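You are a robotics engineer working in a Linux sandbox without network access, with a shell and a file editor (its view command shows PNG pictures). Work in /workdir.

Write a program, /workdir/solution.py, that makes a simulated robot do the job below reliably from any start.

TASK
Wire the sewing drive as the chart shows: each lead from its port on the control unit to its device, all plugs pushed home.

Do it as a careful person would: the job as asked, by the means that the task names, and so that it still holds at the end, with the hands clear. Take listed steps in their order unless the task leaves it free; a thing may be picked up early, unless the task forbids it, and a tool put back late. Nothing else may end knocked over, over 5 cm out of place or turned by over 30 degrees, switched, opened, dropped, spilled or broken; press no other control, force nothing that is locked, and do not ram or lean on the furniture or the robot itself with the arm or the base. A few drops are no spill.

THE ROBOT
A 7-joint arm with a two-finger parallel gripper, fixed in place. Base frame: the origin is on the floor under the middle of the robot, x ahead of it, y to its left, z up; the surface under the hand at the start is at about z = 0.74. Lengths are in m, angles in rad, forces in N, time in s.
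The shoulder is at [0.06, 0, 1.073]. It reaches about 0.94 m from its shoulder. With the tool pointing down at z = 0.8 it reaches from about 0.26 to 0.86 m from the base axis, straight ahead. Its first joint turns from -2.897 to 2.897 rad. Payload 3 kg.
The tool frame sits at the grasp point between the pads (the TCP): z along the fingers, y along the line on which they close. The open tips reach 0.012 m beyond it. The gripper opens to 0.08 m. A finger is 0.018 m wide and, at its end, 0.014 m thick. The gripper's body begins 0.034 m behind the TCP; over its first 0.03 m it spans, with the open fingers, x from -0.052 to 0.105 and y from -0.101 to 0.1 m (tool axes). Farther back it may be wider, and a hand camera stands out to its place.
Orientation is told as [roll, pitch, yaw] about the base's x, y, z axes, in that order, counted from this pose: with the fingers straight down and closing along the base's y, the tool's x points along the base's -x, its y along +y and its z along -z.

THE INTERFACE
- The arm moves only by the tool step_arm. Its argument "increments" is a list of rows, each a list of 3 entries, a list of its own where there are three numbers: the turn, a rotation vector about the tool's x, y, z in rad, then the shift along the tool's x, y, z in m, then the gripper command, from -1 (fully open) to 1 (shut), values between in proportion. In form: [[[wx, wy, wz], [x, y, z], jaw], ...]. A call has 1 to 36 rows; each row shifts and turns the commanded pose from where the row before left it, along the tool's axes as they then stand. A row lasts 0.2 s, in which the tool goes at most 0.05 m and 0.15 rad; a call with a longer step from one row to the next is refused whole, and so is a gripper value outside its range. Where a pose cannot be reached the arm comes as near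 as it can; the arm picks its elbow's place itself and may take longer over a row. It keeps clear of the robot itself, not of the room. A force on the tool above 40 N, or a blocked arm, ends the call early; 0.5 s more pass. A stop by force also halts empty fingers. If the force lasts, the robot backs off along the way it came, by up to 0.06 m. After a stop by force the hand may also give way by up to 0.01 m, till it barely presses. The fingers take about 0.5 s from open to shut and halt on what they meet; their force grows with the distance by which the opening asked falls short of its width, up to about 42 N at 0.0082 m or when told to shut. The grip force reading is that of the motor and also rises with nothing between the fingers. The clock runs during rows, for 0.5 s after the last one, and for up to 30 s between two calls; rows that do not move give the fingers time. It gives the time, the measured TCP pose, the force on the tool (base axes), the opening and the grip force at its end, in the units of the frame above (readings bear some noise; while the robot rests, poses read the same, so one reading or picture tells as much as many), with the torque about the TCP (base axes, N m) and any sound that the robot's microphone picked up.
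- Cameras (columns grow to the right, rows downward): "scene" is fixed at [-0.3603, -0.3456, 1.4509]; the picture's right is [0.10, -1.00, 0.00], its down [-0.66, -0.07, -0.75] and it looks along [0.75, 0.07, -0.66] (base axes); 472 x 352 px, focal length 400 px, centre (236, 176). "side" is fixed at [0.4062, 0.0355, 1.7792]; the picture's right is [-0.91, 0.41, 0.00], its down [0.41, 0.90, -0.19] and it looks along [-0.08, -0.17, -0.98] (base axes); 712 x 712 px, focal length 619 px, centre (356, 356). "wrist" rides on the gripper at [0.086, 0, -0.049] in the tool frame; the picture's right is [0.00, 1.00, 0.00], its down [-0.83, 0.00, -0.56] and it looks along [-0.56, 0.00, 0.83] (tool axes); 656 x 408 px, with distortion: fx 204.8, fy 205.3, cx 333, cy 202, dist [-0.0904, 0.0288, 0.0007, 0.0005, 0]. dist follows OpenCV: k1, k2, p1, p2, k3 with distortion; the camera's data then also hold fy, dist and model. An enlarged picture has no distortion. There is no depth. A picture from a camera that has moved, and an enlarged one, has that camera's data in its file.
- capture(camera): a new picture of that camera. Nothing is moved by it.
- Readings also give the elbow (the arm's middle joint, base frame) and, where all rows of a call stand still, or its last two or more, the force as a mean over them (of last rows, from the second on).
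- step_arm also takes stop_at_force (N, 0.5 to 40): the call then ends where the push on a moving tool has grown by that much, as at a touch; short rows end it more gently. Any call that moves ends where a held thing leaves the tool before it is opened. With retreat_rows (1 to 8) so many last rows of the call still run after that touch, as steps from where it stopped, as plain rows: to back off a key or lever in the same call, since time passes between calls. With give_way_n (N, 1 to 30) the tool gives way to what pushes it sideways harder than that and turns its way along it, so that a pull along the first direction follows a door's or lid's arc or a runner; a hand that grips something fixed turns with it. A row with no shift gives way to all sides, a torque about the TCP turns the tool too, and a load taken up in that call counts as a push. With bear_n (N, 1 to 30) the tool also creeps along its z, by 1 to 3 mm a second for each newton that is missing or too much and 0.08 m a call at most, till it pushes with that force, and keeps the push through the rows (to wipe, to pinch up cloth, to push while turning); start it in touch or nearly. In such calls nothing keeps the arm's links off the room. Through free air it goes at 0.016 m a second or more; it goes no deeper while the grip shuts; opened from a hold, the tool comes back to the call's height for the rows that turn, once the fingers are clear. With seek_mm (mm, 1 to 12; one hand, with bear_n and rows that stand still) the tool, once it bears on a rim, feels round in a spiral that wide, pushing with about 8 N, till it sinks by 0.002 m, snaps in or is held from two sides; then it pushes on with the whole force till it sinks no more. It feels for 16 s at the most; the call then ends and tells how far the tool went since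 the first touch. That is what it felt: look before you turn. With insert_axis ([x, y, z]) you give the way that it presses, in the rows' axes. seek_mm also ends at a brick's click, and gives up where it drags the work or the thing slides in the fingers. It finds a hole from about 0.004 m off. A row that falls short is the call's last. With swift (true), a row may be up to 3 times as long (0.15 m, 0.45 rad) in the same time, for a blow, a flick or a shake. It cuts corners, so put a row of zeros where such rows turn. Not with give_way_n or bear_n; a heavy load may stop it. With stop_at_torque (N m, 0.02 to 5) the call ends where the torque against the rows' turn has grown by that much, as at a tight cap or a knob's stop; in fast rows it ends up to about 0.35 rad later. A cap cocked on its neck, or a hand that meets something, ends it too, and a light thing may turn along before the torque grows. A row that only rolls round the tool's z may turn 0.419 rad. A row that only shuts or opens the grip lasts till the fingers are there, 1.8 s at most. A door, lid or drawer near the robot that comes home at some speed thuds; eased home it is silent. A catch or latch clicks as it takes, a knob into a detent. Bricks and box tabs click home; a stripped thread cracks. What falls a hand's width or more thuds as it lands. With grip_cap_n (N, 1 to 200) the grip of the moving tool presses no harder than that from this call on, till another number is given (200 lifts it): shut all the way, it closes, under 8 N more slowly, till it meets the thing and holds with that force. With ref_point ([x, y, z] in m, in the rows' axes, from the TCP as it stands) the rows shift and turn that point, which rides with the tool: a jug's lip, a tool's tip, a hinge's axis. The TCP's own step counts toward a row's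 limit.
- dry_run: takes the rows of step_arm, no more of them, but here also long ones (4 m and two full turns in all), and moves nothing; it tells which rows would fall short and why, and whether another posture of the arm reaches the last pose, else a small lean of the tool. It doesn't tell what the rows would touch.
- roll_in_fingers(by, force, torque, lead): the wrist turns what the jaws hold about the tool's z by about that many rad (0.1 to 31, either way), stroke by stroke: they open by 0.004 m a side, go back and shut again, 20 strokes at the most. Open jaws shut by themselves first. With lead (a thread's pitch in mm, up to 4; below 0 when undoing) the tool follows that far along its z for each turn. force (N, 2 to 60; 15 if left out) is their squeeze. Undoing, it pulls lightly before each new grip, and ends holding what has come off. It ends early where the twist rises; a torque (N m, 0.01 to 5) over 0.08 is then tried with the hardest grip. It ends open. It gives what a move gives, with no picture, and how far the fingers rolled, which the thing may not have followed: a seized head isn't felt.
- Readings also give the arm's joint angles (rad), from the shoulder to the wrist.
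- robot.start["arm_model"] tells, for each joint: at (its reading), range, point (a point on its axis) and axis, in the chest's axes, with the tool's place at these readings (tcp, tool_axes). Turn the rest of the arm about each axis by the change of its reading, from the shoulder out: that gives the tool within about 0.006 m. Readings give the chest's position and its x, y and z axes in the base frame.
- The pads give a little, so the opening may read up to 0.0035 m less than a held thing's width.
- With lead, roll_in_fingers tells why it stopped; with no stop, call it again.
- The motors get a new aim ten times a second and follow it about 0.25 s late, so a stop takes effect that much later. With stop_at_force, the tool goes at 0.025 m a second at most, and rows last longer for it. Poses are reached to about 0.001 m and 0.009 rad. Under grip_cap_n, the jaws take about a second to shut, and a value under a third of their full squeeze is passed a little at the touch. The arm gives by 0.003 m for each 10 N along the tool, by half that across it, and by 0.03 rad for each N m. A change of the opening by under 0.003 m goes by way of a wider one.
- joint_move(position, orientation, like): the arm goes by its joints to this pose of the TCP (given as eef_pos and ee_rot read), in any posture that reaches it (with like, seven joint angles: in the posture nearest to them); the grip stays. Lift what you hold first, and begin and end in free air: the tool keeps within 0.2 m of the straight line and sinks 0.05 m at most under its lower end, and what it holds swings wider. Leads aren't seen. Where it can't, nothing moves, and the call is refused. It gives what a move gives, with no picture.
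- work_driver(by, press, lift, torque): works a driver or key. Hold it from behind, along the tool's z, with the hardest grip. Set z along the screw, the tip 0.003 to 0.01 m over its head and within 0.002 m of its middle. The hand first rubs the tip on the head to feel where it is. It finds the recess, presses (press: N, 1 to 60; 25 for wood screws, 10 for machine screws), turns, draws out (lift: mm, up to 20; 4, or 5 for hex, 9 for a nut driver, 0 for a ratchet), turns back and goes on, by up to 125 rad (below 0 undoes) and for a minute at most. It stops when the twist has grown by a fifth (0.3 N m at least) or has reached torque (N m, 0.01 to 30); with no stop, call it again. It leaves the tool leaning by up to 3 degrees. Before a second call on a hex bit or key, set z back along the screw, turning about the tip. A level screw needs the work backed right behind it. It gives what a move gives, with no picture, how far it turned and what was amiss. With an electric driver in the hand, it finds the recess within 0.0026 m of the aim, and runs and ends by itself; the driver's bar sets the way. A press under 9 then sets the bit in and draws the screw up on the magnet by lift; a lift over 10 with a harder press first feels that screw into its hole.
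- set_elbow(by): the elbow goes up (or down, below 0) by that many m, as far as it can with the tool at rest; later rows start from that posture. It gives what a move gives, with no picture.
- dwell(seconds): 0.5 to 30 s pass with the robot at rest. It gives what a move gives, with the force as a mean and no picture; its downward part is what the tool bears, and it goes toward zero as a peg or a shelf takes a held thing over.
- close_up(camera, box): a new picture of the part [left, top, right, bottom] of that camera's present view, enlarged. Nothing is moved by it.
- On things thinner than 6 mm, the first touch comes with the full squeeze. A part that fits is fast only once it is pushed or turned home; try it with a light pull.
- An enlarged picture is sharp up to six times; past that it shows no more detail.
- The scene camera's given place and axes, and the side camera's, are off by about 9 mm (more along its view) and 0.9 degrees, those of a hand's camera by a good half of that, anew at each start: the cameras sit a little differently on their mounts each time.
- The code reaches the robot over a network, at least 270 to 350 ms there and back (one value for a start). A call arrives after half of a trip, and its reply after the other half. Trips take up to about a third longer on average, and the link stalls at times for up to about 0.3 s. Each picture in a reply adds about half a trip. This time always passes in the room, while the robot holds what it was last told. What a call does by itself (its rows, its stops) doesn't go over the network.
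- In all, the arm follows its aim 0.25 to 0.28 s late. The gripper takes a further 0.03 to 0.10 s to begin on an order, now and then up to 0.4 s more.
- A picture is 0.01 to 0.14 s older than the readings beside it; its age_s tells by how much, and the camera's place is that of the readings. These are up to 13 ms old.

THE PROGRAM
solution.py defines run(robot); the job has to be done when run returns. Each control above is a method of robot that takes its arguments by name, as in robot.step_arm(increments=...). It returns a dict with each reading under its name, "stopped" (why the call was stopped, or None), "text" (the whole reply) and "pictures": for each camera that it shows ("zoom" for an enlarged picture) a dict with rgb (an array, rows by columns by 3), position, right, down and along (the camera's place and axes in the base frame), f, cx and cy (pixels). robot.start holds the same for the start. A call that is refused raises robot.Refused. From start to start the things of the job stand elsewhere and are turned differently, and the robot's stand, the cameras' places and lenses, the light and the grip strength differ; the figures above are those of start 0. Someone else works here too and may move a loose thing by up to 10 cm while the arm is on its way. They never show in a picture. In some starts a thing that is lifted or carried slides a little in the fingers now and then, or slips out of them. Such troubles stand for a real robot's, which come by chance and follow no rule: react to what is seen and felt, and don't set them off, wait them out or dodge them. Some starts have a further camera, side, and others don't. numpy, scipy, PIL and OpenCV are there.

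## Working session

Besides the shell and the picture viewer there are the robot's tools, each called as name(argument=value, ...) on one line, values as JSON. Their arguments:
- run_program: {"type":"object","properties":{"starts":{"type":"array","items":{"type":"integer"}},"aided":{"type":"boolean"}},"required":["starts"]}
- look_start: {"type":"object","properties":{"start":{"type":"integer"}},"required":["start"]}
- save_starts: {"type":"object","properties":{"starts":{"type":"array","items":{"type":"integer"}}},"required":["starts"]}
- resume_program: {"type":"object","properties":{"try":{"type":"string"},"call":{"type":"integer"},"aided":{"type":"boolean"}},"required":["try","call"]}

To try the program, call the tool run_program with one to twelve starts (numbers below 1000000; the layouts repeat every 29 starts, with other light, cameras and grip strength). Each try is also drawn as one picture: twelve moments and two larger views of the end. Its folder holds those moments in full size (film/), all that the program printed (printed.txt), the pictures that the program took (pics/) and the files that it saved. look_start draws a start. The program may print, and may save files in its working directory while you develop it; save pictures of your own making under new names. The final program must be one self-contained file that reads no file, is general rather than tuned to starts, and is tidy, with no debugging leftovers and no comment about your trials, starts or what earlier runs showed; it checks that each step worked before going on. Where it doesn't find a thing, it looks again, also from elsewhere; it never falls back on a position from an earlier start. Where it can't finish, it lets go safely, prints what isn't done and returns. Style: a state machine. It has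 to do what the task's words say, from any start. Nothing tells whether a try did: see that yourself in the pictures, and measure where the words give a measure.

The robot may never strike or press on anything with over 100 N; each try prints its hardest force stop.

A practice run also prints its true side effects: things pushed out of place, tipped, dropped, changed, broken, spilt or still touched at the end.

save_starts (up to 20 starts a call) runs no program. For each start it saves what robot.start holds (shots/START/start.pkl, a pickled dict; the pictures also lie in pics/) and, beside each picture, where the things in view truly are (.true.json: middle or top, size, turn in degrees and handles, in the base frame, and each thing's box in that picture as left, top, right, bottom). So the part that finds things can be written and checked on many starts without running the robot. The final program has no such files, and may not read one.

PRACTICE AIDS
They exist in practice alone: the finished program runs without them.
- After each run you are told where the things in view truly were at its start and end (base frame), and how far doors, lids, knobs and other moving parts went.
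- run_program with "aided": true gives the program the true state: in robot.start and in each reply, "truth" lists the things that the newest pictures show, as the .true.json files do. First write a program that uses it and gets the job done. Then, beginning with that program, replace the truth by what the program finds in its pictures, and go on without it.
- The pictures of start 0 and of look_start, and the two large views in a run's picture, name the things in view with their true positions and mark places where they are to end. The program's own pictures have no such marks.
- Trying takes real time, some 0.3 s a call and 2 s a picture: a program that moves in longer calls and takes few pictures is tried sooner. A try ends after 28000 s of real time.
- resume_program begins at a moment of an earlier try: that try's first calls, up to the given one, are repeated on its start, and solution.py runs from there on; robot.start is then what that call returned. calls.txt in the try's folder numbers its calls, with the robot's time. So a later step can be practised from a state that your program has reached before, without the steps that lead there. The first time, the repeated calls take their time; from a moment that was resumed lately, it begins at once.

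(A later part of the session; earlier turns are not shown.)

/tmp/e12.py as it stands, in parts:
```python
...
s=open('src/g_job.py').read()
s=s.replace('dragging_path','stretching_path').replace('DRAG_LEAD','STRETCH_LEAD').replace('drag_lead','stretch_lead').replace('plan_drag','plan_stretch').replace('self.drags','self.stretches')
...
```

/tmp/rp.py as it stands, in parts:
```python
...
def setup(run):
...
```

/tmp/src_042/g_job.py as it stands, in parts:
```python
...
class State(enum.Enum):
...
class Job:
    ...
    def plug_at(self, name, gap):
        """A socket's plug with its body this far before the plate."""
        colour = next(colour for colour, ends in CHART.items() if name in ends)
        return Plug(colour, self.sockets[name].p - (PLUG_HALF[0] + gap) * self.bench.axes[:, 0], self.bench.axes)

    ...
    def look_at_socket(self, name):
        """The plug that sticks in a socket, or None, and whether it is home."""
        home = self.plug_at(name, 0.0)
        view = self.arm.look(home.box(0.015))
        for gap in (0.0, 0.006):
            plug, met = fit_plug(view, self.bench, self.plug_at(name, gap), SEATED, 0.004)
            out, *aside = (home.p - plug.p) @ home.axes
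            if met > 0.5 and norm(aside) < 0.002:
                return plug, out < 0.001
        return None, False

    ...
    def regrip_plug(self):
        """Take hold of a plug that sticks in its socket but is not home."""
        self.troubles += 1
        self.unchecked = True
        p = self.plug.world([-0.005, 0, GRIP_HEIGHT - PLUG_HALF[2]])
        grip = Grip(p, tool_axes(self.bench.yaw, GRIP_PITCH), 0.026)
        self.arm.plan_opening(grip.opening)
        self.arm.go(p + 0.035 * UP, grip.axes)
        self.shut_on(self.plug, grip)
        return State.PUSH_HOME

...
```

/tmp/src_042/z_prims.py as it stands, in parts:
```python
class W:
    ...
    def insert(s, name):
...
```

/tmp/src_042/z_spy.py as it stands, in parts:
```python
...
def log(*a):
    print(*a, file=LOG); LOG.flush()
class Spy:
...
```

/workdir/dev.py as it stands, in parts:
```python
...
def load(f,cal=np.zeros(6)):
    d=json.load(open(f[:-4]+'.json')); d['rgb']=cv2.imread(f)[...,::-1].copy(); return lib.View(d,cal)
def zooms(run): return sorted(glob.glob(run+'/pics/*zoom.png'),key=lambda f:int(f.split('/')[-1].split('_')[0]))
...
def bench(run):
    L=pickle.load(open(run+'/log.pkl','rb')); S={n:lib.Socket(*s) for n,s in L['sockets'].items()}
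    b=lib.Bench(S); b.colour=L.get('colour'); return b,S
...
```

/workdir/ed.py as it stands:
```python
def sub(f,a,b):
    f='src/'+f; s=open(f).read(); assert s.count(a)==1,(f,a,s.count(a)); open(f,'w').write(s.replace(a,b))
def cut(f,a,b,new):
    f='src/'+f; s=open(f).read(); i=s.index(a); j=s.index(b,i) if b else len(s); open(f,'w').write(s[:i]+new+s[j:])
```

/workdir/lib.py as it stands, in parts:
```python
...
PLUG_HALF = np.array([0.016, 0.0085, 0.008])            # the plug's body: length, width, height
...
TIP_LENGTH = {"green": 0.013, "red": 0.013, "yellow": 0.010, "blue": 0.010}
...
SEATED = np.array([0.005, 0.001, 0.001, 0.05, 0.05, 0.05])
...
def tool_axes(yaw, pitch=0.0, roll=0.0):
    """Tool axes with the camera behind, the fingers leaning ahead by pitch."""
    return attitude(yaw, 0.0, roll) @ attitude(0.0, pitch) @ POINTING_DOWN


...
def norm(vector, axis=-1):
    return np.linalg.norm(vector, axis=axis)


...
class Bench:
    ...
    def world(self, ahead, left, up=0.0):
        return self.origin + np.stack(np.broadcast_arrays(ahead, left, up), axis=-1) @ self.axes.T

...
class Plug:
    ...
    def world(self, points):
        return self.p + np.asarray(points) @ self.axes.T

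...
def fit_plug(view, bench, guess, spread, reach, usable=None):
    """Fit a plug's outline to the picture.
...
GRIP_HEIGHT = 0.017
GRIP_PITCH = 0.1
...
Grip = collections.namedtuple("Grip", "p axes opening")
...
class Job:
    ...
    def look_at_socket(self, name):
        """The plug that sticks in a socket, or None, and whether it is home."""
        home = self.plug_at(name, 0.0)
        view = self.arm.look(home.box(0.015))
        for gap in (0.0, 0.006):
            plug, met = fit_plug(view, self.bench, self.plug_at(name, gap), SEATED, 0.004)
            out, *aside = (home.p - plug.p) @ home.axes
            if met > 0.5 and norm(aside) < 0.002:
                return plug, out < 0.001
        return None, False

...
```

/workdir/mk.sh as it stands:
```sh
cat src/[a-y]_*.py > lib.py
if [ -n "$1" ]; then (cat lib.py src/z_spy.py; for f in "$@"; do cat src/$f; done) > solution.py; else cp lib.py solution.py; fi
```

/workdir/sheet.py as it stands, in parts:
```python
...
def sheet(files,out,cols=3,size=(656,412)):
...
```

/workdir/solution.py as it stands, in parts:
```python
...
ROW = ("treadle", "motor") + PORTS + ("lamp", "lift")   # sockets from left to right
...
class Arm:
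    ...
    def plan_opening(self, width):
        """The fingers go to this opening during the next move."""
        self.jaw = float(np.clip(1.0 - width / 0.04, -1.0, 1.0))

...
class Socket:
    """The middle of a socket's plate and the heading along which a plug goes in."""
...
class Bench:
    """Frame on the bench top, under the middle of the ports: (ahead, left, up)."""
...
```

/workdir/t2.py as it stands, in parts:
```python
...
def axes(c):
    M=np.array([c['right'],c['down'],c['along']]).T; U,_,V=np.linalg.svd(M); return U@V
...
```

View /workdir/v/a.jpg

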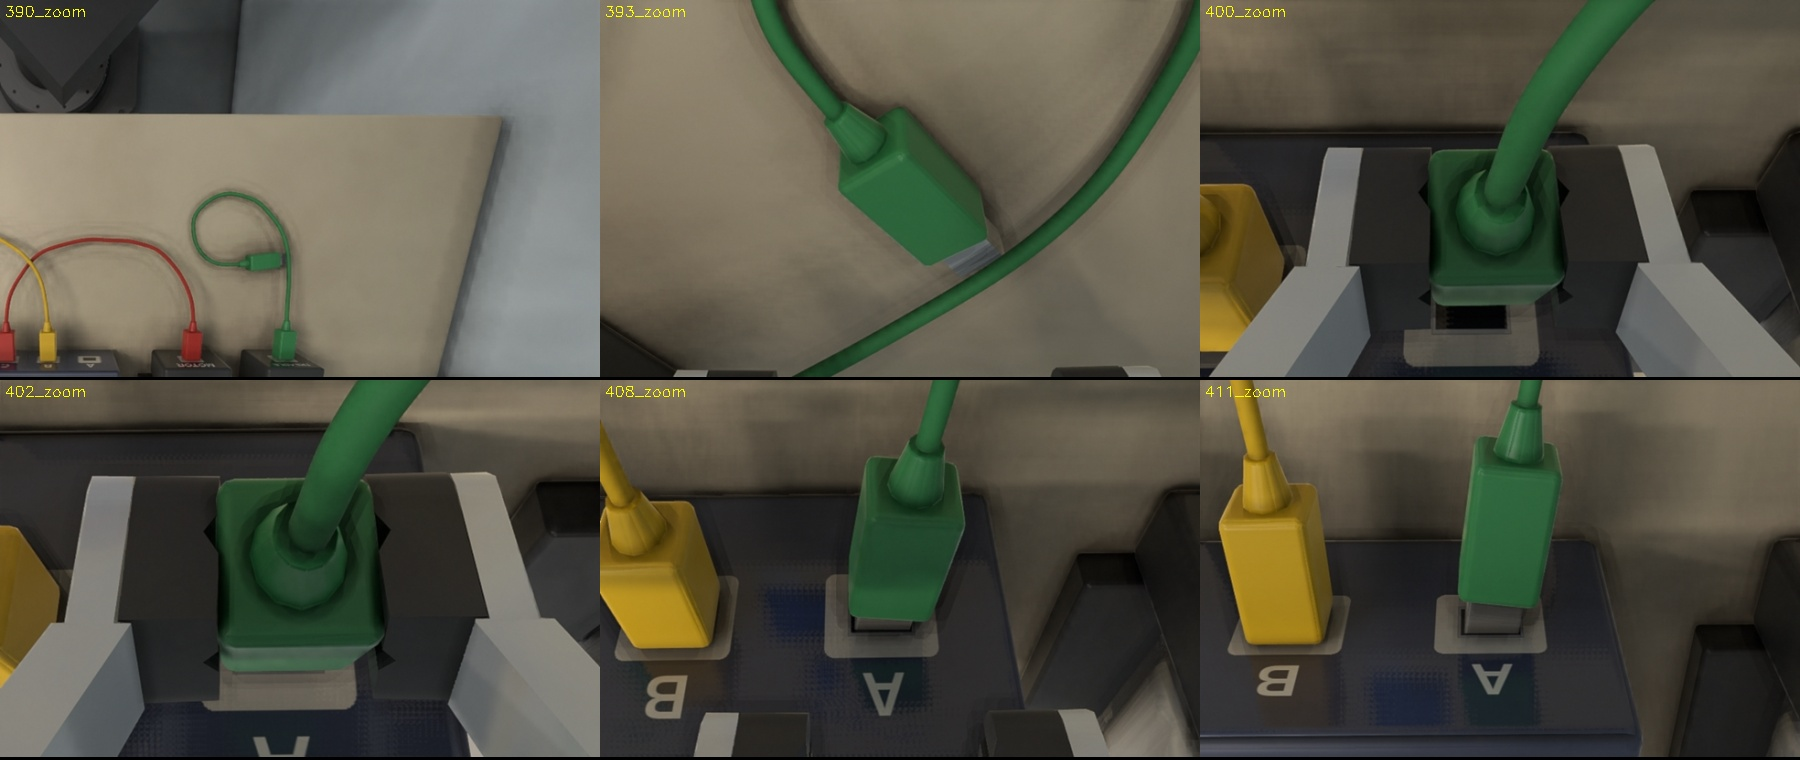

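```bash
cd /workdir && rm -rf /tmp/src_045 && cp -r src /tmp/src_045 && PYTHONPATH=. python3 - <<'E'
from ed import *
sub('src/g_job.py','''            if met > 0.5 and norm(aside) < 0.002:''','''            if met > 0.5 and out < TIP_LENGTH[plug.colour] and norm(aside) < 0.002 + 0.25 * max(out, 0.0):''')
sub('src/g_job.py','''        """Take hold of a plug that sticks in its socket but is not home."""
        self.troubles += 1
        self.unchecked = True
        p = self.plug.world([-0.005, 0, GRIP_HEIGHT - PLUG_HALF[2]])
        grip = Grip(p, tool_axes(self.bench.yaw, GRIP_PITCH), 0.026)
''','''        """Take hold of a plug that sticks in its socket but is not home; the jaws bring it into line."""
        self.troubles += 1
        self.unchecked = True
        _, aside, _ = (self.plug.p - self.sockets[self.target].p) @ self.bench.axes
        p = self.plug.p + self.bench.axes @ [-0.005, -aside, GRIP_HEIGHT - PLUG_HALF[2]]
        grip = Grip(p, tool_axes(self.bench.yaw, GRIP_PITCH), 0.026 + 2 * abs(aside))
''')
E
sed -n 362,384p runs/045_start2042/calls.txt | tr '\n' ';'; echo; ls runs/045_start2042/pics | grep zoom.png | sort -n | awk -F_ '{print $1}' | tr '\n' ' ' | cut -c250-; echo; grep close_up runs/045_start2042/calls.txt | awk '{print $1}' | tr '\n' ' ' | cut -c250-
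```

```text
362 676.9 s close_up;363 678.7 s joint_move;364 680.6 s step_arm;365 680.9 s close_up;366 682.6 s step_arm;367 684.2 s step_arm;368 685.7 s step_arm;369 688.5 s joint_move;370 688.8 s close_up;371 689.3 s close_up;372 692.8 s joint_move;373 694.6 s step_arm;374 695.0 s close_up;375 696.9 s step_arm;376 699.2 s step_arm;377 700.4 s step_arm;378 701.5 s step_arm;379 703.3 s step_arm;380 704.8 s step_arm;381 706.5 s step_arm;382 708.9 s step_arm;383 711.2 s joint_move;384 711.6 s close_up;
74 276 278 280 286 289 290 293 300 303 305 310 313 314 317 325 327 329 335 339 340 343 351 353 355 361 364 365 368 376 378 380 386 389 390 393 400 402 408 411 416 417 420 431 432 435 445 446 449 460 461 464 477 479 480 483 491 493 495 501 504 505 507 509 511 513 515 517 519 521 

260 262 264 269 272 273 276 283 285 287 293 296 297 300 308 310 312 317 320 321 324 332 334 336 341 344 345 348 355 357 362 365 370 371 374 384 385 388 398 399 402 412 413 416 428 430 431 434 442 444 446 451 454 455 457 459 461 463 465 467 469 471 Traceback (most recent call last):
  File "<stdin>", line 2, in <module>
  File "/workdir/ed.py", line 2, in sub
    f='src/'+f; s=open(f).read(); assert s.count(a)==1,(f,a,s.count(a)); open(f,'w').write(s.replace(a,b))
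                  ~~~~^^^
FileNotFoundError: [Errno 2] No such file or directory: 'src/src/g_job.py'
```

```bash
cd /workdir && PYTHONPATH=. python3 - <<'E'
from ed import *
sub('g_job.py','''            if met > 0.5 and norm(aside) < 0.002:''','''            if met > 0.5 and norm(aside) < 0.002 + 0.25 * max(out, 0.0):''')
sub('g_job.py','''        """Take hold of a plug that sticks in its socket but is not home."""
        self.troubles += 1
        self.unchecked = True
        p = self.plug.world([-0.005, 0, GRIP_HEIGHT - PLUG_HALF[2]])
        grip = Grip(p, tool_axes(self.bench.yaw, GRIP_PITCH), 0.026)
''','''        """Take hold of a plug that sticks in its socket but is not home; the jaws bring it into line."""
        self.troubles += 1
        self.unchecked = True
        _, aside, _ = (self.plug.p - self.sockets[self.target].p) @ self.bench.axes
        p = self.plug.p + self.bench.axes @ [-0.005, -aside, GRIP_HEIGHT - PLUG_HALF[2]]
        grip = Grip(p, tool_axes(self.bench.yaw, GRIP_PITCH), 0.026 + 2 * abs(aside))
''')
E
cat > /tmp/mkres2.py <<'E'
import sys; sys.path.insert(0,'/workdir')
import pickle,numpy as np,lib
cal,sock,b,V=pickle.load(open('/tmp/j2042.pkl','rb'))
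S={n:(s.p.tolist(),s.yaw) for n,s in sock.items()}
open('src/z_res2.py','w').write('''
CAL=%r
SOCK=%r
COL=%r
class R(Dev):
    def find_ports(j):
        j.arm.correction=np.array(CAL); j.sockets={n:Socket(np.array(p),y) for n,(p,y) in SOCK.items()}
        j.bench=Bench(j.sockets); j.bench.colour=np.array(COL)
        j.arm.plan_opening(0.026)
        j.seated={n:j.plug_at(n,0.0) for n in ROW if n!='A'}; j.target='A'
        return State.CHECK_PLUG
def run(robot):
    global JOB
    JOB=R(Spy(robot))
    try: JOB.run()
    except Exception: log(traceback.format_exc()); raise
    log('END',len(JOB.seated),'troubles',JOB.troubles,'calls',JOB.robot.n); print('END',len(JOB.seated),JOB.troubles)
'''%(cal.tolist(),S,np.array(b.colour).tolist()))
E
python3 /tmp/mkres2.py && sh mk.sh z_dev5.py z_res2.py && python3 -c "import ast;ast.parse(open('solution.py').read())"
```

```text
(no output)
```

resume_program(try="045_start2042", call=361)

```text
start 2042: the program ran to its end; ended at 751 s after 52 calls; force stops 0; side effects: none; picture: runs/046_start2042/film.png
truly, at the start (base frame, m): green lead middle [0.3, 0.17, 0.743]; green plug middle [0.312, 0.283, 0.748], turned -41.0 degrees; green plug middle [0.41, 0.197, 0.748], turned -41.0 degrees; yellow lead middle [0.1, 0.455, 0.743]; yellow plug middle [0.075, 0.563, 0.748], turned -23.0 degrees; yellow plug middle [0.195, 0.514, 0.748], turned -23.0 degrees; red lead middle [0.437, 0.043, 0.743]; red plug middle [0.462, 0.153, 0.748], turned -47.0 degrees; red plug middle [0.55, 0.057, 0.748], turned -47.0 degrees; blue lead middle [0.196, 0.362, 0.743]; blue plug middle [0.232, 0.468, 0.748], turned -55.0 degrees; blue plug middle [0.307, 0.362, 0.748], turned -55.0 degrees; wiring chart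 middle [0.6, 0.537, 0.873], turned -64.0 degrees; pink footbed middle [0.622, 0.021, 0.762], turned -45.0 degrees; heel strap middle [0.732, 0.109, 0.771], turned -45.0 degrees
truly, at the end (base frame, m): green lead middle [0.195, 0.437, 0.761]; green plug middle [0.177, 0.566, 0.775], turned -44.0 degrees; green plug middle [0.324, 0.418, 0.775], turned -45.0 degrees; yellow lead middle [0.36, 0.263, 0.764]; yellow plug middle [0.355, 0.386, 0.776], turned -44.0 degrees; yellow plug middle [0.483, 0.257, 0.776], turned -45.0 degrees; red lead middle [0.26, 0.369, 0.76]; red plug middle [0.248, 0.495, 0.776], turned -45.0 degrees; red plug middle [0.387, 0.356, 0.776], turned -45.0 degrees; blue lead middle [0.431, 0.197, 0.767]; blue plug middle [0.417, 0.324, 0.776], turned -45.0 degrees; blue plug middle [0.558, 0.183, 0.776], turned -45.0 degrees; pink footbed middle [0.622, 0.021, 0.762], turned -45.0 degrees; heel strap middle [0.732, 0.109, 0.771], turned -45.0 degrees; cork midsole middle [0.686, -0.043, 0.766], turned -45.0 degrees; sole board middle [0.686, -0.042, 0.75], turned -45.0 degrees
END 8 2
```

```bash
cd /workdir && sh mk.sh; sed 's/q=\[[^]]*\]//' runs/046_start2042/log.txt | cut -c1-190 | head -62
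```

```text
STATE FIND_PORTS 0
STATE CHECK_PLUG 0
   #1 close_up wrist
    fit green met 0.92 at [-26.1  69.1  35.2] d [-10.3   3.1  -0.8] rot [ 0.028 -0.027 -0.115]
   #2 joint_move t=680.5 p=[0.3128, 0.407, 0.8236]  F=[0.6, -0.9, -0.7] w=0.0256 
   #3 step_arm t=682.4 p=[0.3162, 0.4135, 0.8663]  F=[-0.4, -0.6, 0.2] w=0.0256 
   #4 close_up wrist
    fit green met 0.57 at [-21.1  68.9  35.8] d [-5.3  2.9 -0.2] rot [ 0.044  0.003 -0.109]
STATE REGRIP_PLUG 4
   #5 step_arm t=684.7 p=[0.3165, 0.4102, 0.8202]  F=[0.1, 0.8, 1.0] w=0.0315 
   #6 step_arm t=686.3 p=[0.3164, 0.4117, 0.8004]  F=[-0.1, -0.5, -0.2] w=0.0315 
   #7 step_arm t=688.4 p=[0.3167, 0.4107, 0.7893]  F=[0.1, 0.2, 0.2] w=0.0315 
   #8 step_arm t=689.6 p=[0.3164, 0.412, 0.7863]  F=[-0.9, -0.2, -0.4] w=0.0315 
   #9 step_arm t=691.0 p=[0.3167, 0.4112, 0.7862]  F=[2.0, -0.7, 0.0] w=0.0161 ['mean force: [1.12, -0.84, 0.03]']
    gap 5.3
STATE PUSH_HOME 9
   #10 step_arm t=692.9 p=[0.3204, 0.4145, 0.7864]  F=[-5.1, -6.6, 4.6] w=0.0161 
   #11 step_arm t=694.7 p=[0.3205, 0.4145, 0.7863]  F=[0.5, 0.6, -0.6] w=0.0262 ['mean force: [0.13, -0.1, 0.16]']
   #12 step_arm t=696.6 p=[0.3233, 0.4181, 0.8257]  F=[0.4, -0.2, 0.7] w=0.0262 
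STATE CHECK_PLUG 12
   #13 close_up wrist
    fit green met 0.92 at [-21.   66.6  34.6] d [-5.2  0.6 -1.4] rot [-0.001 -0.034 -0.018]
   #14 joint_move t=700.4 p=[0.3228, 0.419, 0.826]  F=[0.1, 0.0, 1.3] w=0.0262 
   #15 step_arm t=702.0 p=[0.3165, 0.412, 0.8658]  F=[-0.4, -0.4, 0.1] w=0.0262 
   #16 close_up wrist
    fit green met 0.92 at [-21.   66.7  34.8] d [-5.2  0.7 -1.2] rot [-0.006 -0.014 -0.022]
STATE REGRIP_PLUG 16
   #17 step_arm t=704.4 p=[0.3174, 0.412, 0.8191]  F=[-0.2, 0.9, 0.4] w=0.0272 
   #18 step_arm t=706.0 p=[0.3169, 0.4111, 0.7996]  F=[0.0, -0.9, 0.4] w=0.0272 
   #19 step_arm t=708.1 p=[0.3153, 0.4106, 0.7881]  F=[-0.1, -1.2, -0.4] w=0.0272 
   #20 step_arm t=709.3 p=[0.3165, 0.4116, 0.7857]  F=[0.3, -0.7, 0.4] w=0.0272 
   #21 step_arm t=710.3 p=[0.3167, 0.4111, 0.7829]  F=[0.1, -0.2, 0.8] w=0.0272 
   #22 step_arm t=711.8 p=[0.317, 0.411, 0.7831]  F=[0.8, -1.5, 0.8] w=0.0164 ['mean force: [0.75, -0.66, 0.15]']
    gap 5.2
STATE PUSH_HOME 22
   #23 step_arm t=713.6 p=[0.3201, 0.4143, 0.7833]  F=[-6.8, -11.3, 4.5] w=0.0161 ['heard: snap']
   #24 step_arm t=715.7 p=[0.3201, 0.4143, 0.7833]  F=[-1.4, 0.5, -0.4] w=0.0262 ['mean force: [0.13, -0.05, 0.16]']
   #25 step_arm t=717.6 p=[0.3228, 0.4178, 0.8239]  F=[0.5, 0.0, 0.1] w=0.0262 
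STATE CHECK_PLUG 25
   #26 close_up wrist
    fit green met 0.92 at [-16.6  66.4  34.9] d [-0.8  0.4 -1.1] rot [-0.    -0.028 -0.003]
   #27 step_arm t=720.0 p=[0.2938, 0.3896, 0.9227]  F=[0.7, -0.1, 0.7] w=0.0262 
STATE SURVEY 27
   #28 joint_move t=722.4 p=[0.2922, 0.3641, 1.0847]  F=[-0.2, 0.3, 0.5] w=0.0262 
   #29 close_up wrist
   #30 close_up wrist
STATE CHOOSE 30
STATE INSPECT 30
   #31 step_arm t=727.0 p=[0.1701, 0.5596, 0.8664]  F=[-0.7, 1.0, -0.3] w=0.0799 
   #32 close_up wrist
    fit green met 0.92 at [-16.4 275.2  35.2] d [-0.4  0.  -0.8] rot [-0.001 -0.001  0.007]
   #33 step_arm t=729.5 p=[0.2405, 0.4886, 0.8676]  F=[-0.4, 0.1, -0.5] w=0.0799 
   #34 close_up wrist
    fit red met 0.92 at [-15.5 175.2  35. ] d [ 0.9 -0.  -1. ] rot [ 0.001  0.003 -0.   ]
   #35 step_arm t=732.0 p=[0.3175, 0.4134, 0.8653]  F=[0.4, 0.4, -0.4] w=0.0799 
   #36 close_up wrist
    fit green met 0.92 at [-16.5  66.3  35.1] d [-0.8  0.3 -0.9] rot [-0.002 -0.012 -0.004]
   #37 step_arm t=734.2 p=[0.3489, 0.3799, 0.8664]  F=[0.4, 0.5, 0.2] w=0.0799 
   #38 close_up wrist
    fit yellow met 0.92 at [-15.2  22.   34.8] d [ 0.7 -0.  -1.2] rot [0.    0.003 0.007]
   #39 step_arm t=736.6 p=[0.3789, 0.3491, 0.8661]  F=[-0.4, 0.6, -0.4] w=0.0799 
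   #40 close_up wrist
```

```bash
cd /workdir && PYTHONPATH=. python3 - <<'E'
from ed import *
sub('g_job.py','''        for gap in (0.0, 0.006):
            plug, met = fit_plug(view, self.bench, self.plug_at(name, gap), SEATED, 0.004)
            out, *aside = (home.p - plug.p) @ home.axes
            if met > 0.5 and norm(aside) < 0.002 + 0.25 * max(out, 0.0):
''','''        for gap, needed in ((0.0, 0.8), (0.006, 0.8), (0.0, 0.5), (0.006, 0.5)):
            plug, met = fit_plug(view, self.bench, self.plug_at(name, gap), SEATED, 0.004)
            out, *aside = (home.p - plug.p) @ home.axes
            if met > needed and norm(aside) < 0.002 + 0.25 * max(out, 0.0):
''')
E
sh mk.sh; python3 /tmp/unused.py; awk 'length>120' lib.py | wc -l
cat > /tmp/insp.py <<'E'
import sys; sys.path.insert(0,'/tmp')
from rp import *
from lib import *
from sheet import sheet
ims=[]
for run in sys.argv[1:]:
    j,V=setup(run); b=j.bench; Z=dev.zooms(run)[-8:]; row=[]
    for name,f in zip(ROW,Z):
        v=dev.load(f,j.arm.correction); j.arm.look=lambda p:v
        plug,home=j.look_at_socket(name)
        row.append('%4.1f%s'%((j.plug_at(name,0).p-plug.p)@b.axes[:,0]*1e3,'' if home else '!') if plug else 'NONE')
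        im=cv2.imread(f)[:,130:530].copy(); cv2.putText(im,run[-4:],(4,40),0,1.3,(0,255,255),3); ims.append(im)
    print(run,'mm out:',' '.join(row),flush=True)
sheet(ims,'v/a.jpg',16,(122,124))
E
timeout 570 python3 /tmp/insp.py runs/045_start20{31,32,33,34,35,36,37,38,39,40,41,42}
```

```text
0
runs/045_start2031 mm out: -0.1 -0.9 -0.1 -1.0 -0.7 -0.0 -0.8 -0.1
runs/045_start2032 mm out: -0.1 -0.9  0.1 -0.7 -0.9 -0.7 -0.5  0.1
runs/045_start2033 mm out: -0.7 -0.8 -0.6 -0.9 -0.7  0.0 -1.3 -0.2
runs/045_start2034 mm out:  0.1 -0.6 -0.1 -1.0 -0.7 -0.2 -0.8 -0.2
runs/045_start2035 mm out: -0.2 -1.0 -0.2 -0.9 -0.6 -0.2 -0.5 -0.0
runs/045_start2036 mm out: -0.2 -0.4 -0.5 -0.4 -0.4  0.0 -1.1 -0.0
runs/045_start2037 mm out: -0.1  0.2 -0.7 -0.9 -0.6  0.2 -1.3  0.3
runs/045_start2038 mm out: -0.3 -0.9 -0.2 -0.8 -0.6  0.2 -1.2  0.2
runs/045_start2039 mm out:  0.2 -0.2 -0.7 -0.9 -0.7 -0.1 -1.0 -0.1
runs/045_start2040 mm out: -0.0 -0.6 -0.3 -0.4 -0.7  0.2 -0.7 -0.2
runs/045_start2041 mm out: -0.2 -0.4 -0.1 -0.7 -0.5 -0.0 -1.0  0.1
runs/045_start2042 mm out:  0.2 -0.9  0.0 -0.7 -0.7 -0.2 -0.4 -0.0
```

View /workdir/v/a.jpg

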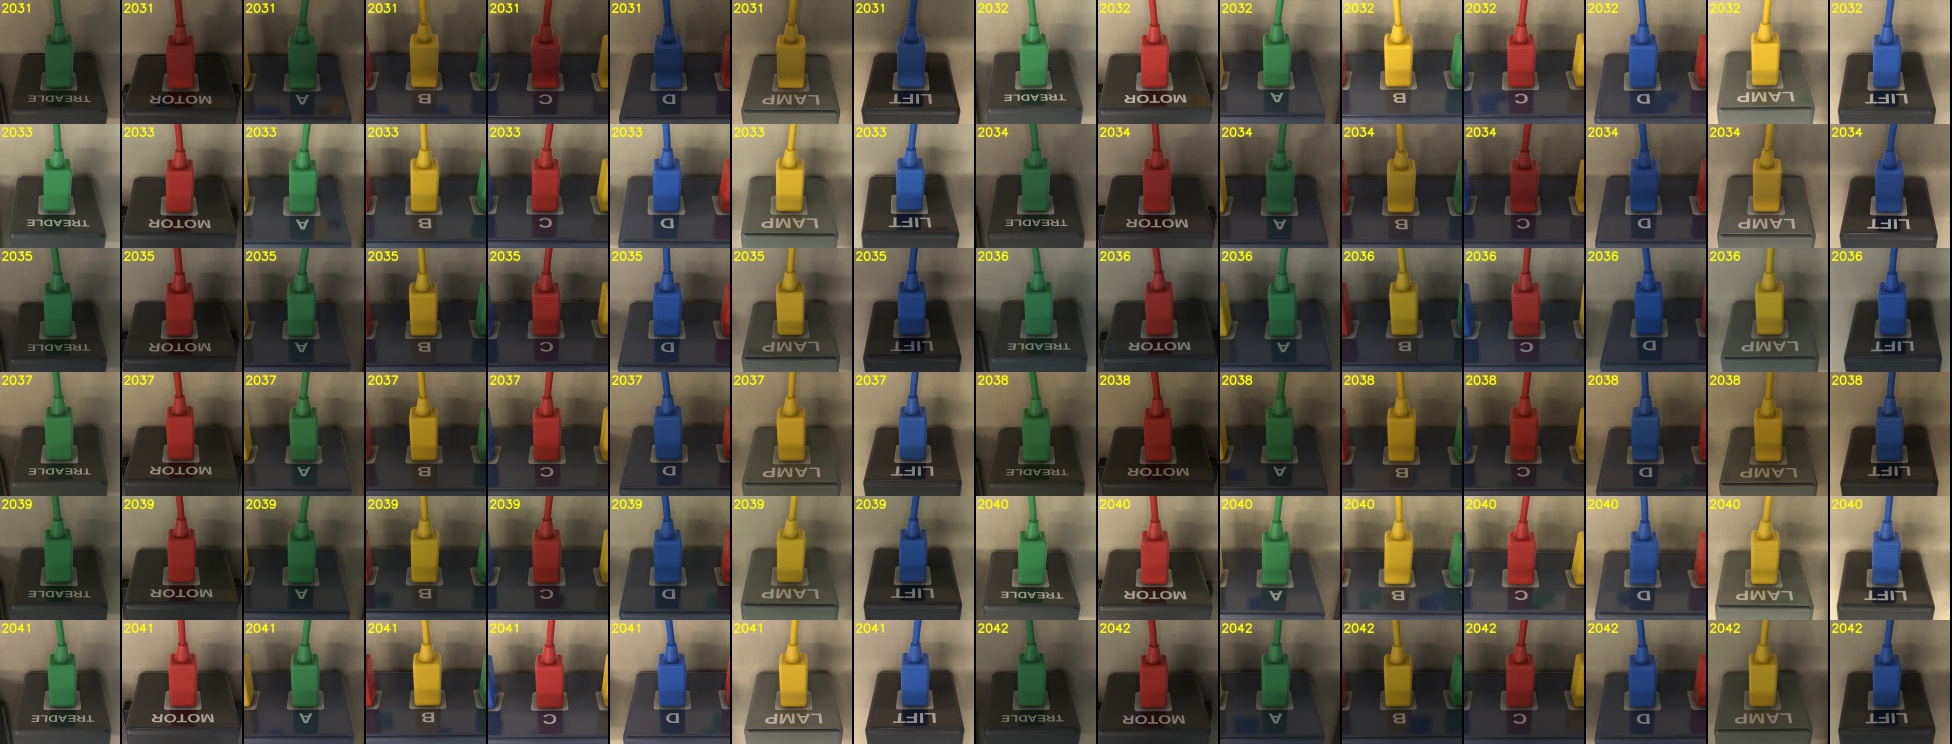

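```bash
cd /workdir && cp solution.py v/clean_047.py && cmp solution.py lib.py
```

```text
(no output)
```

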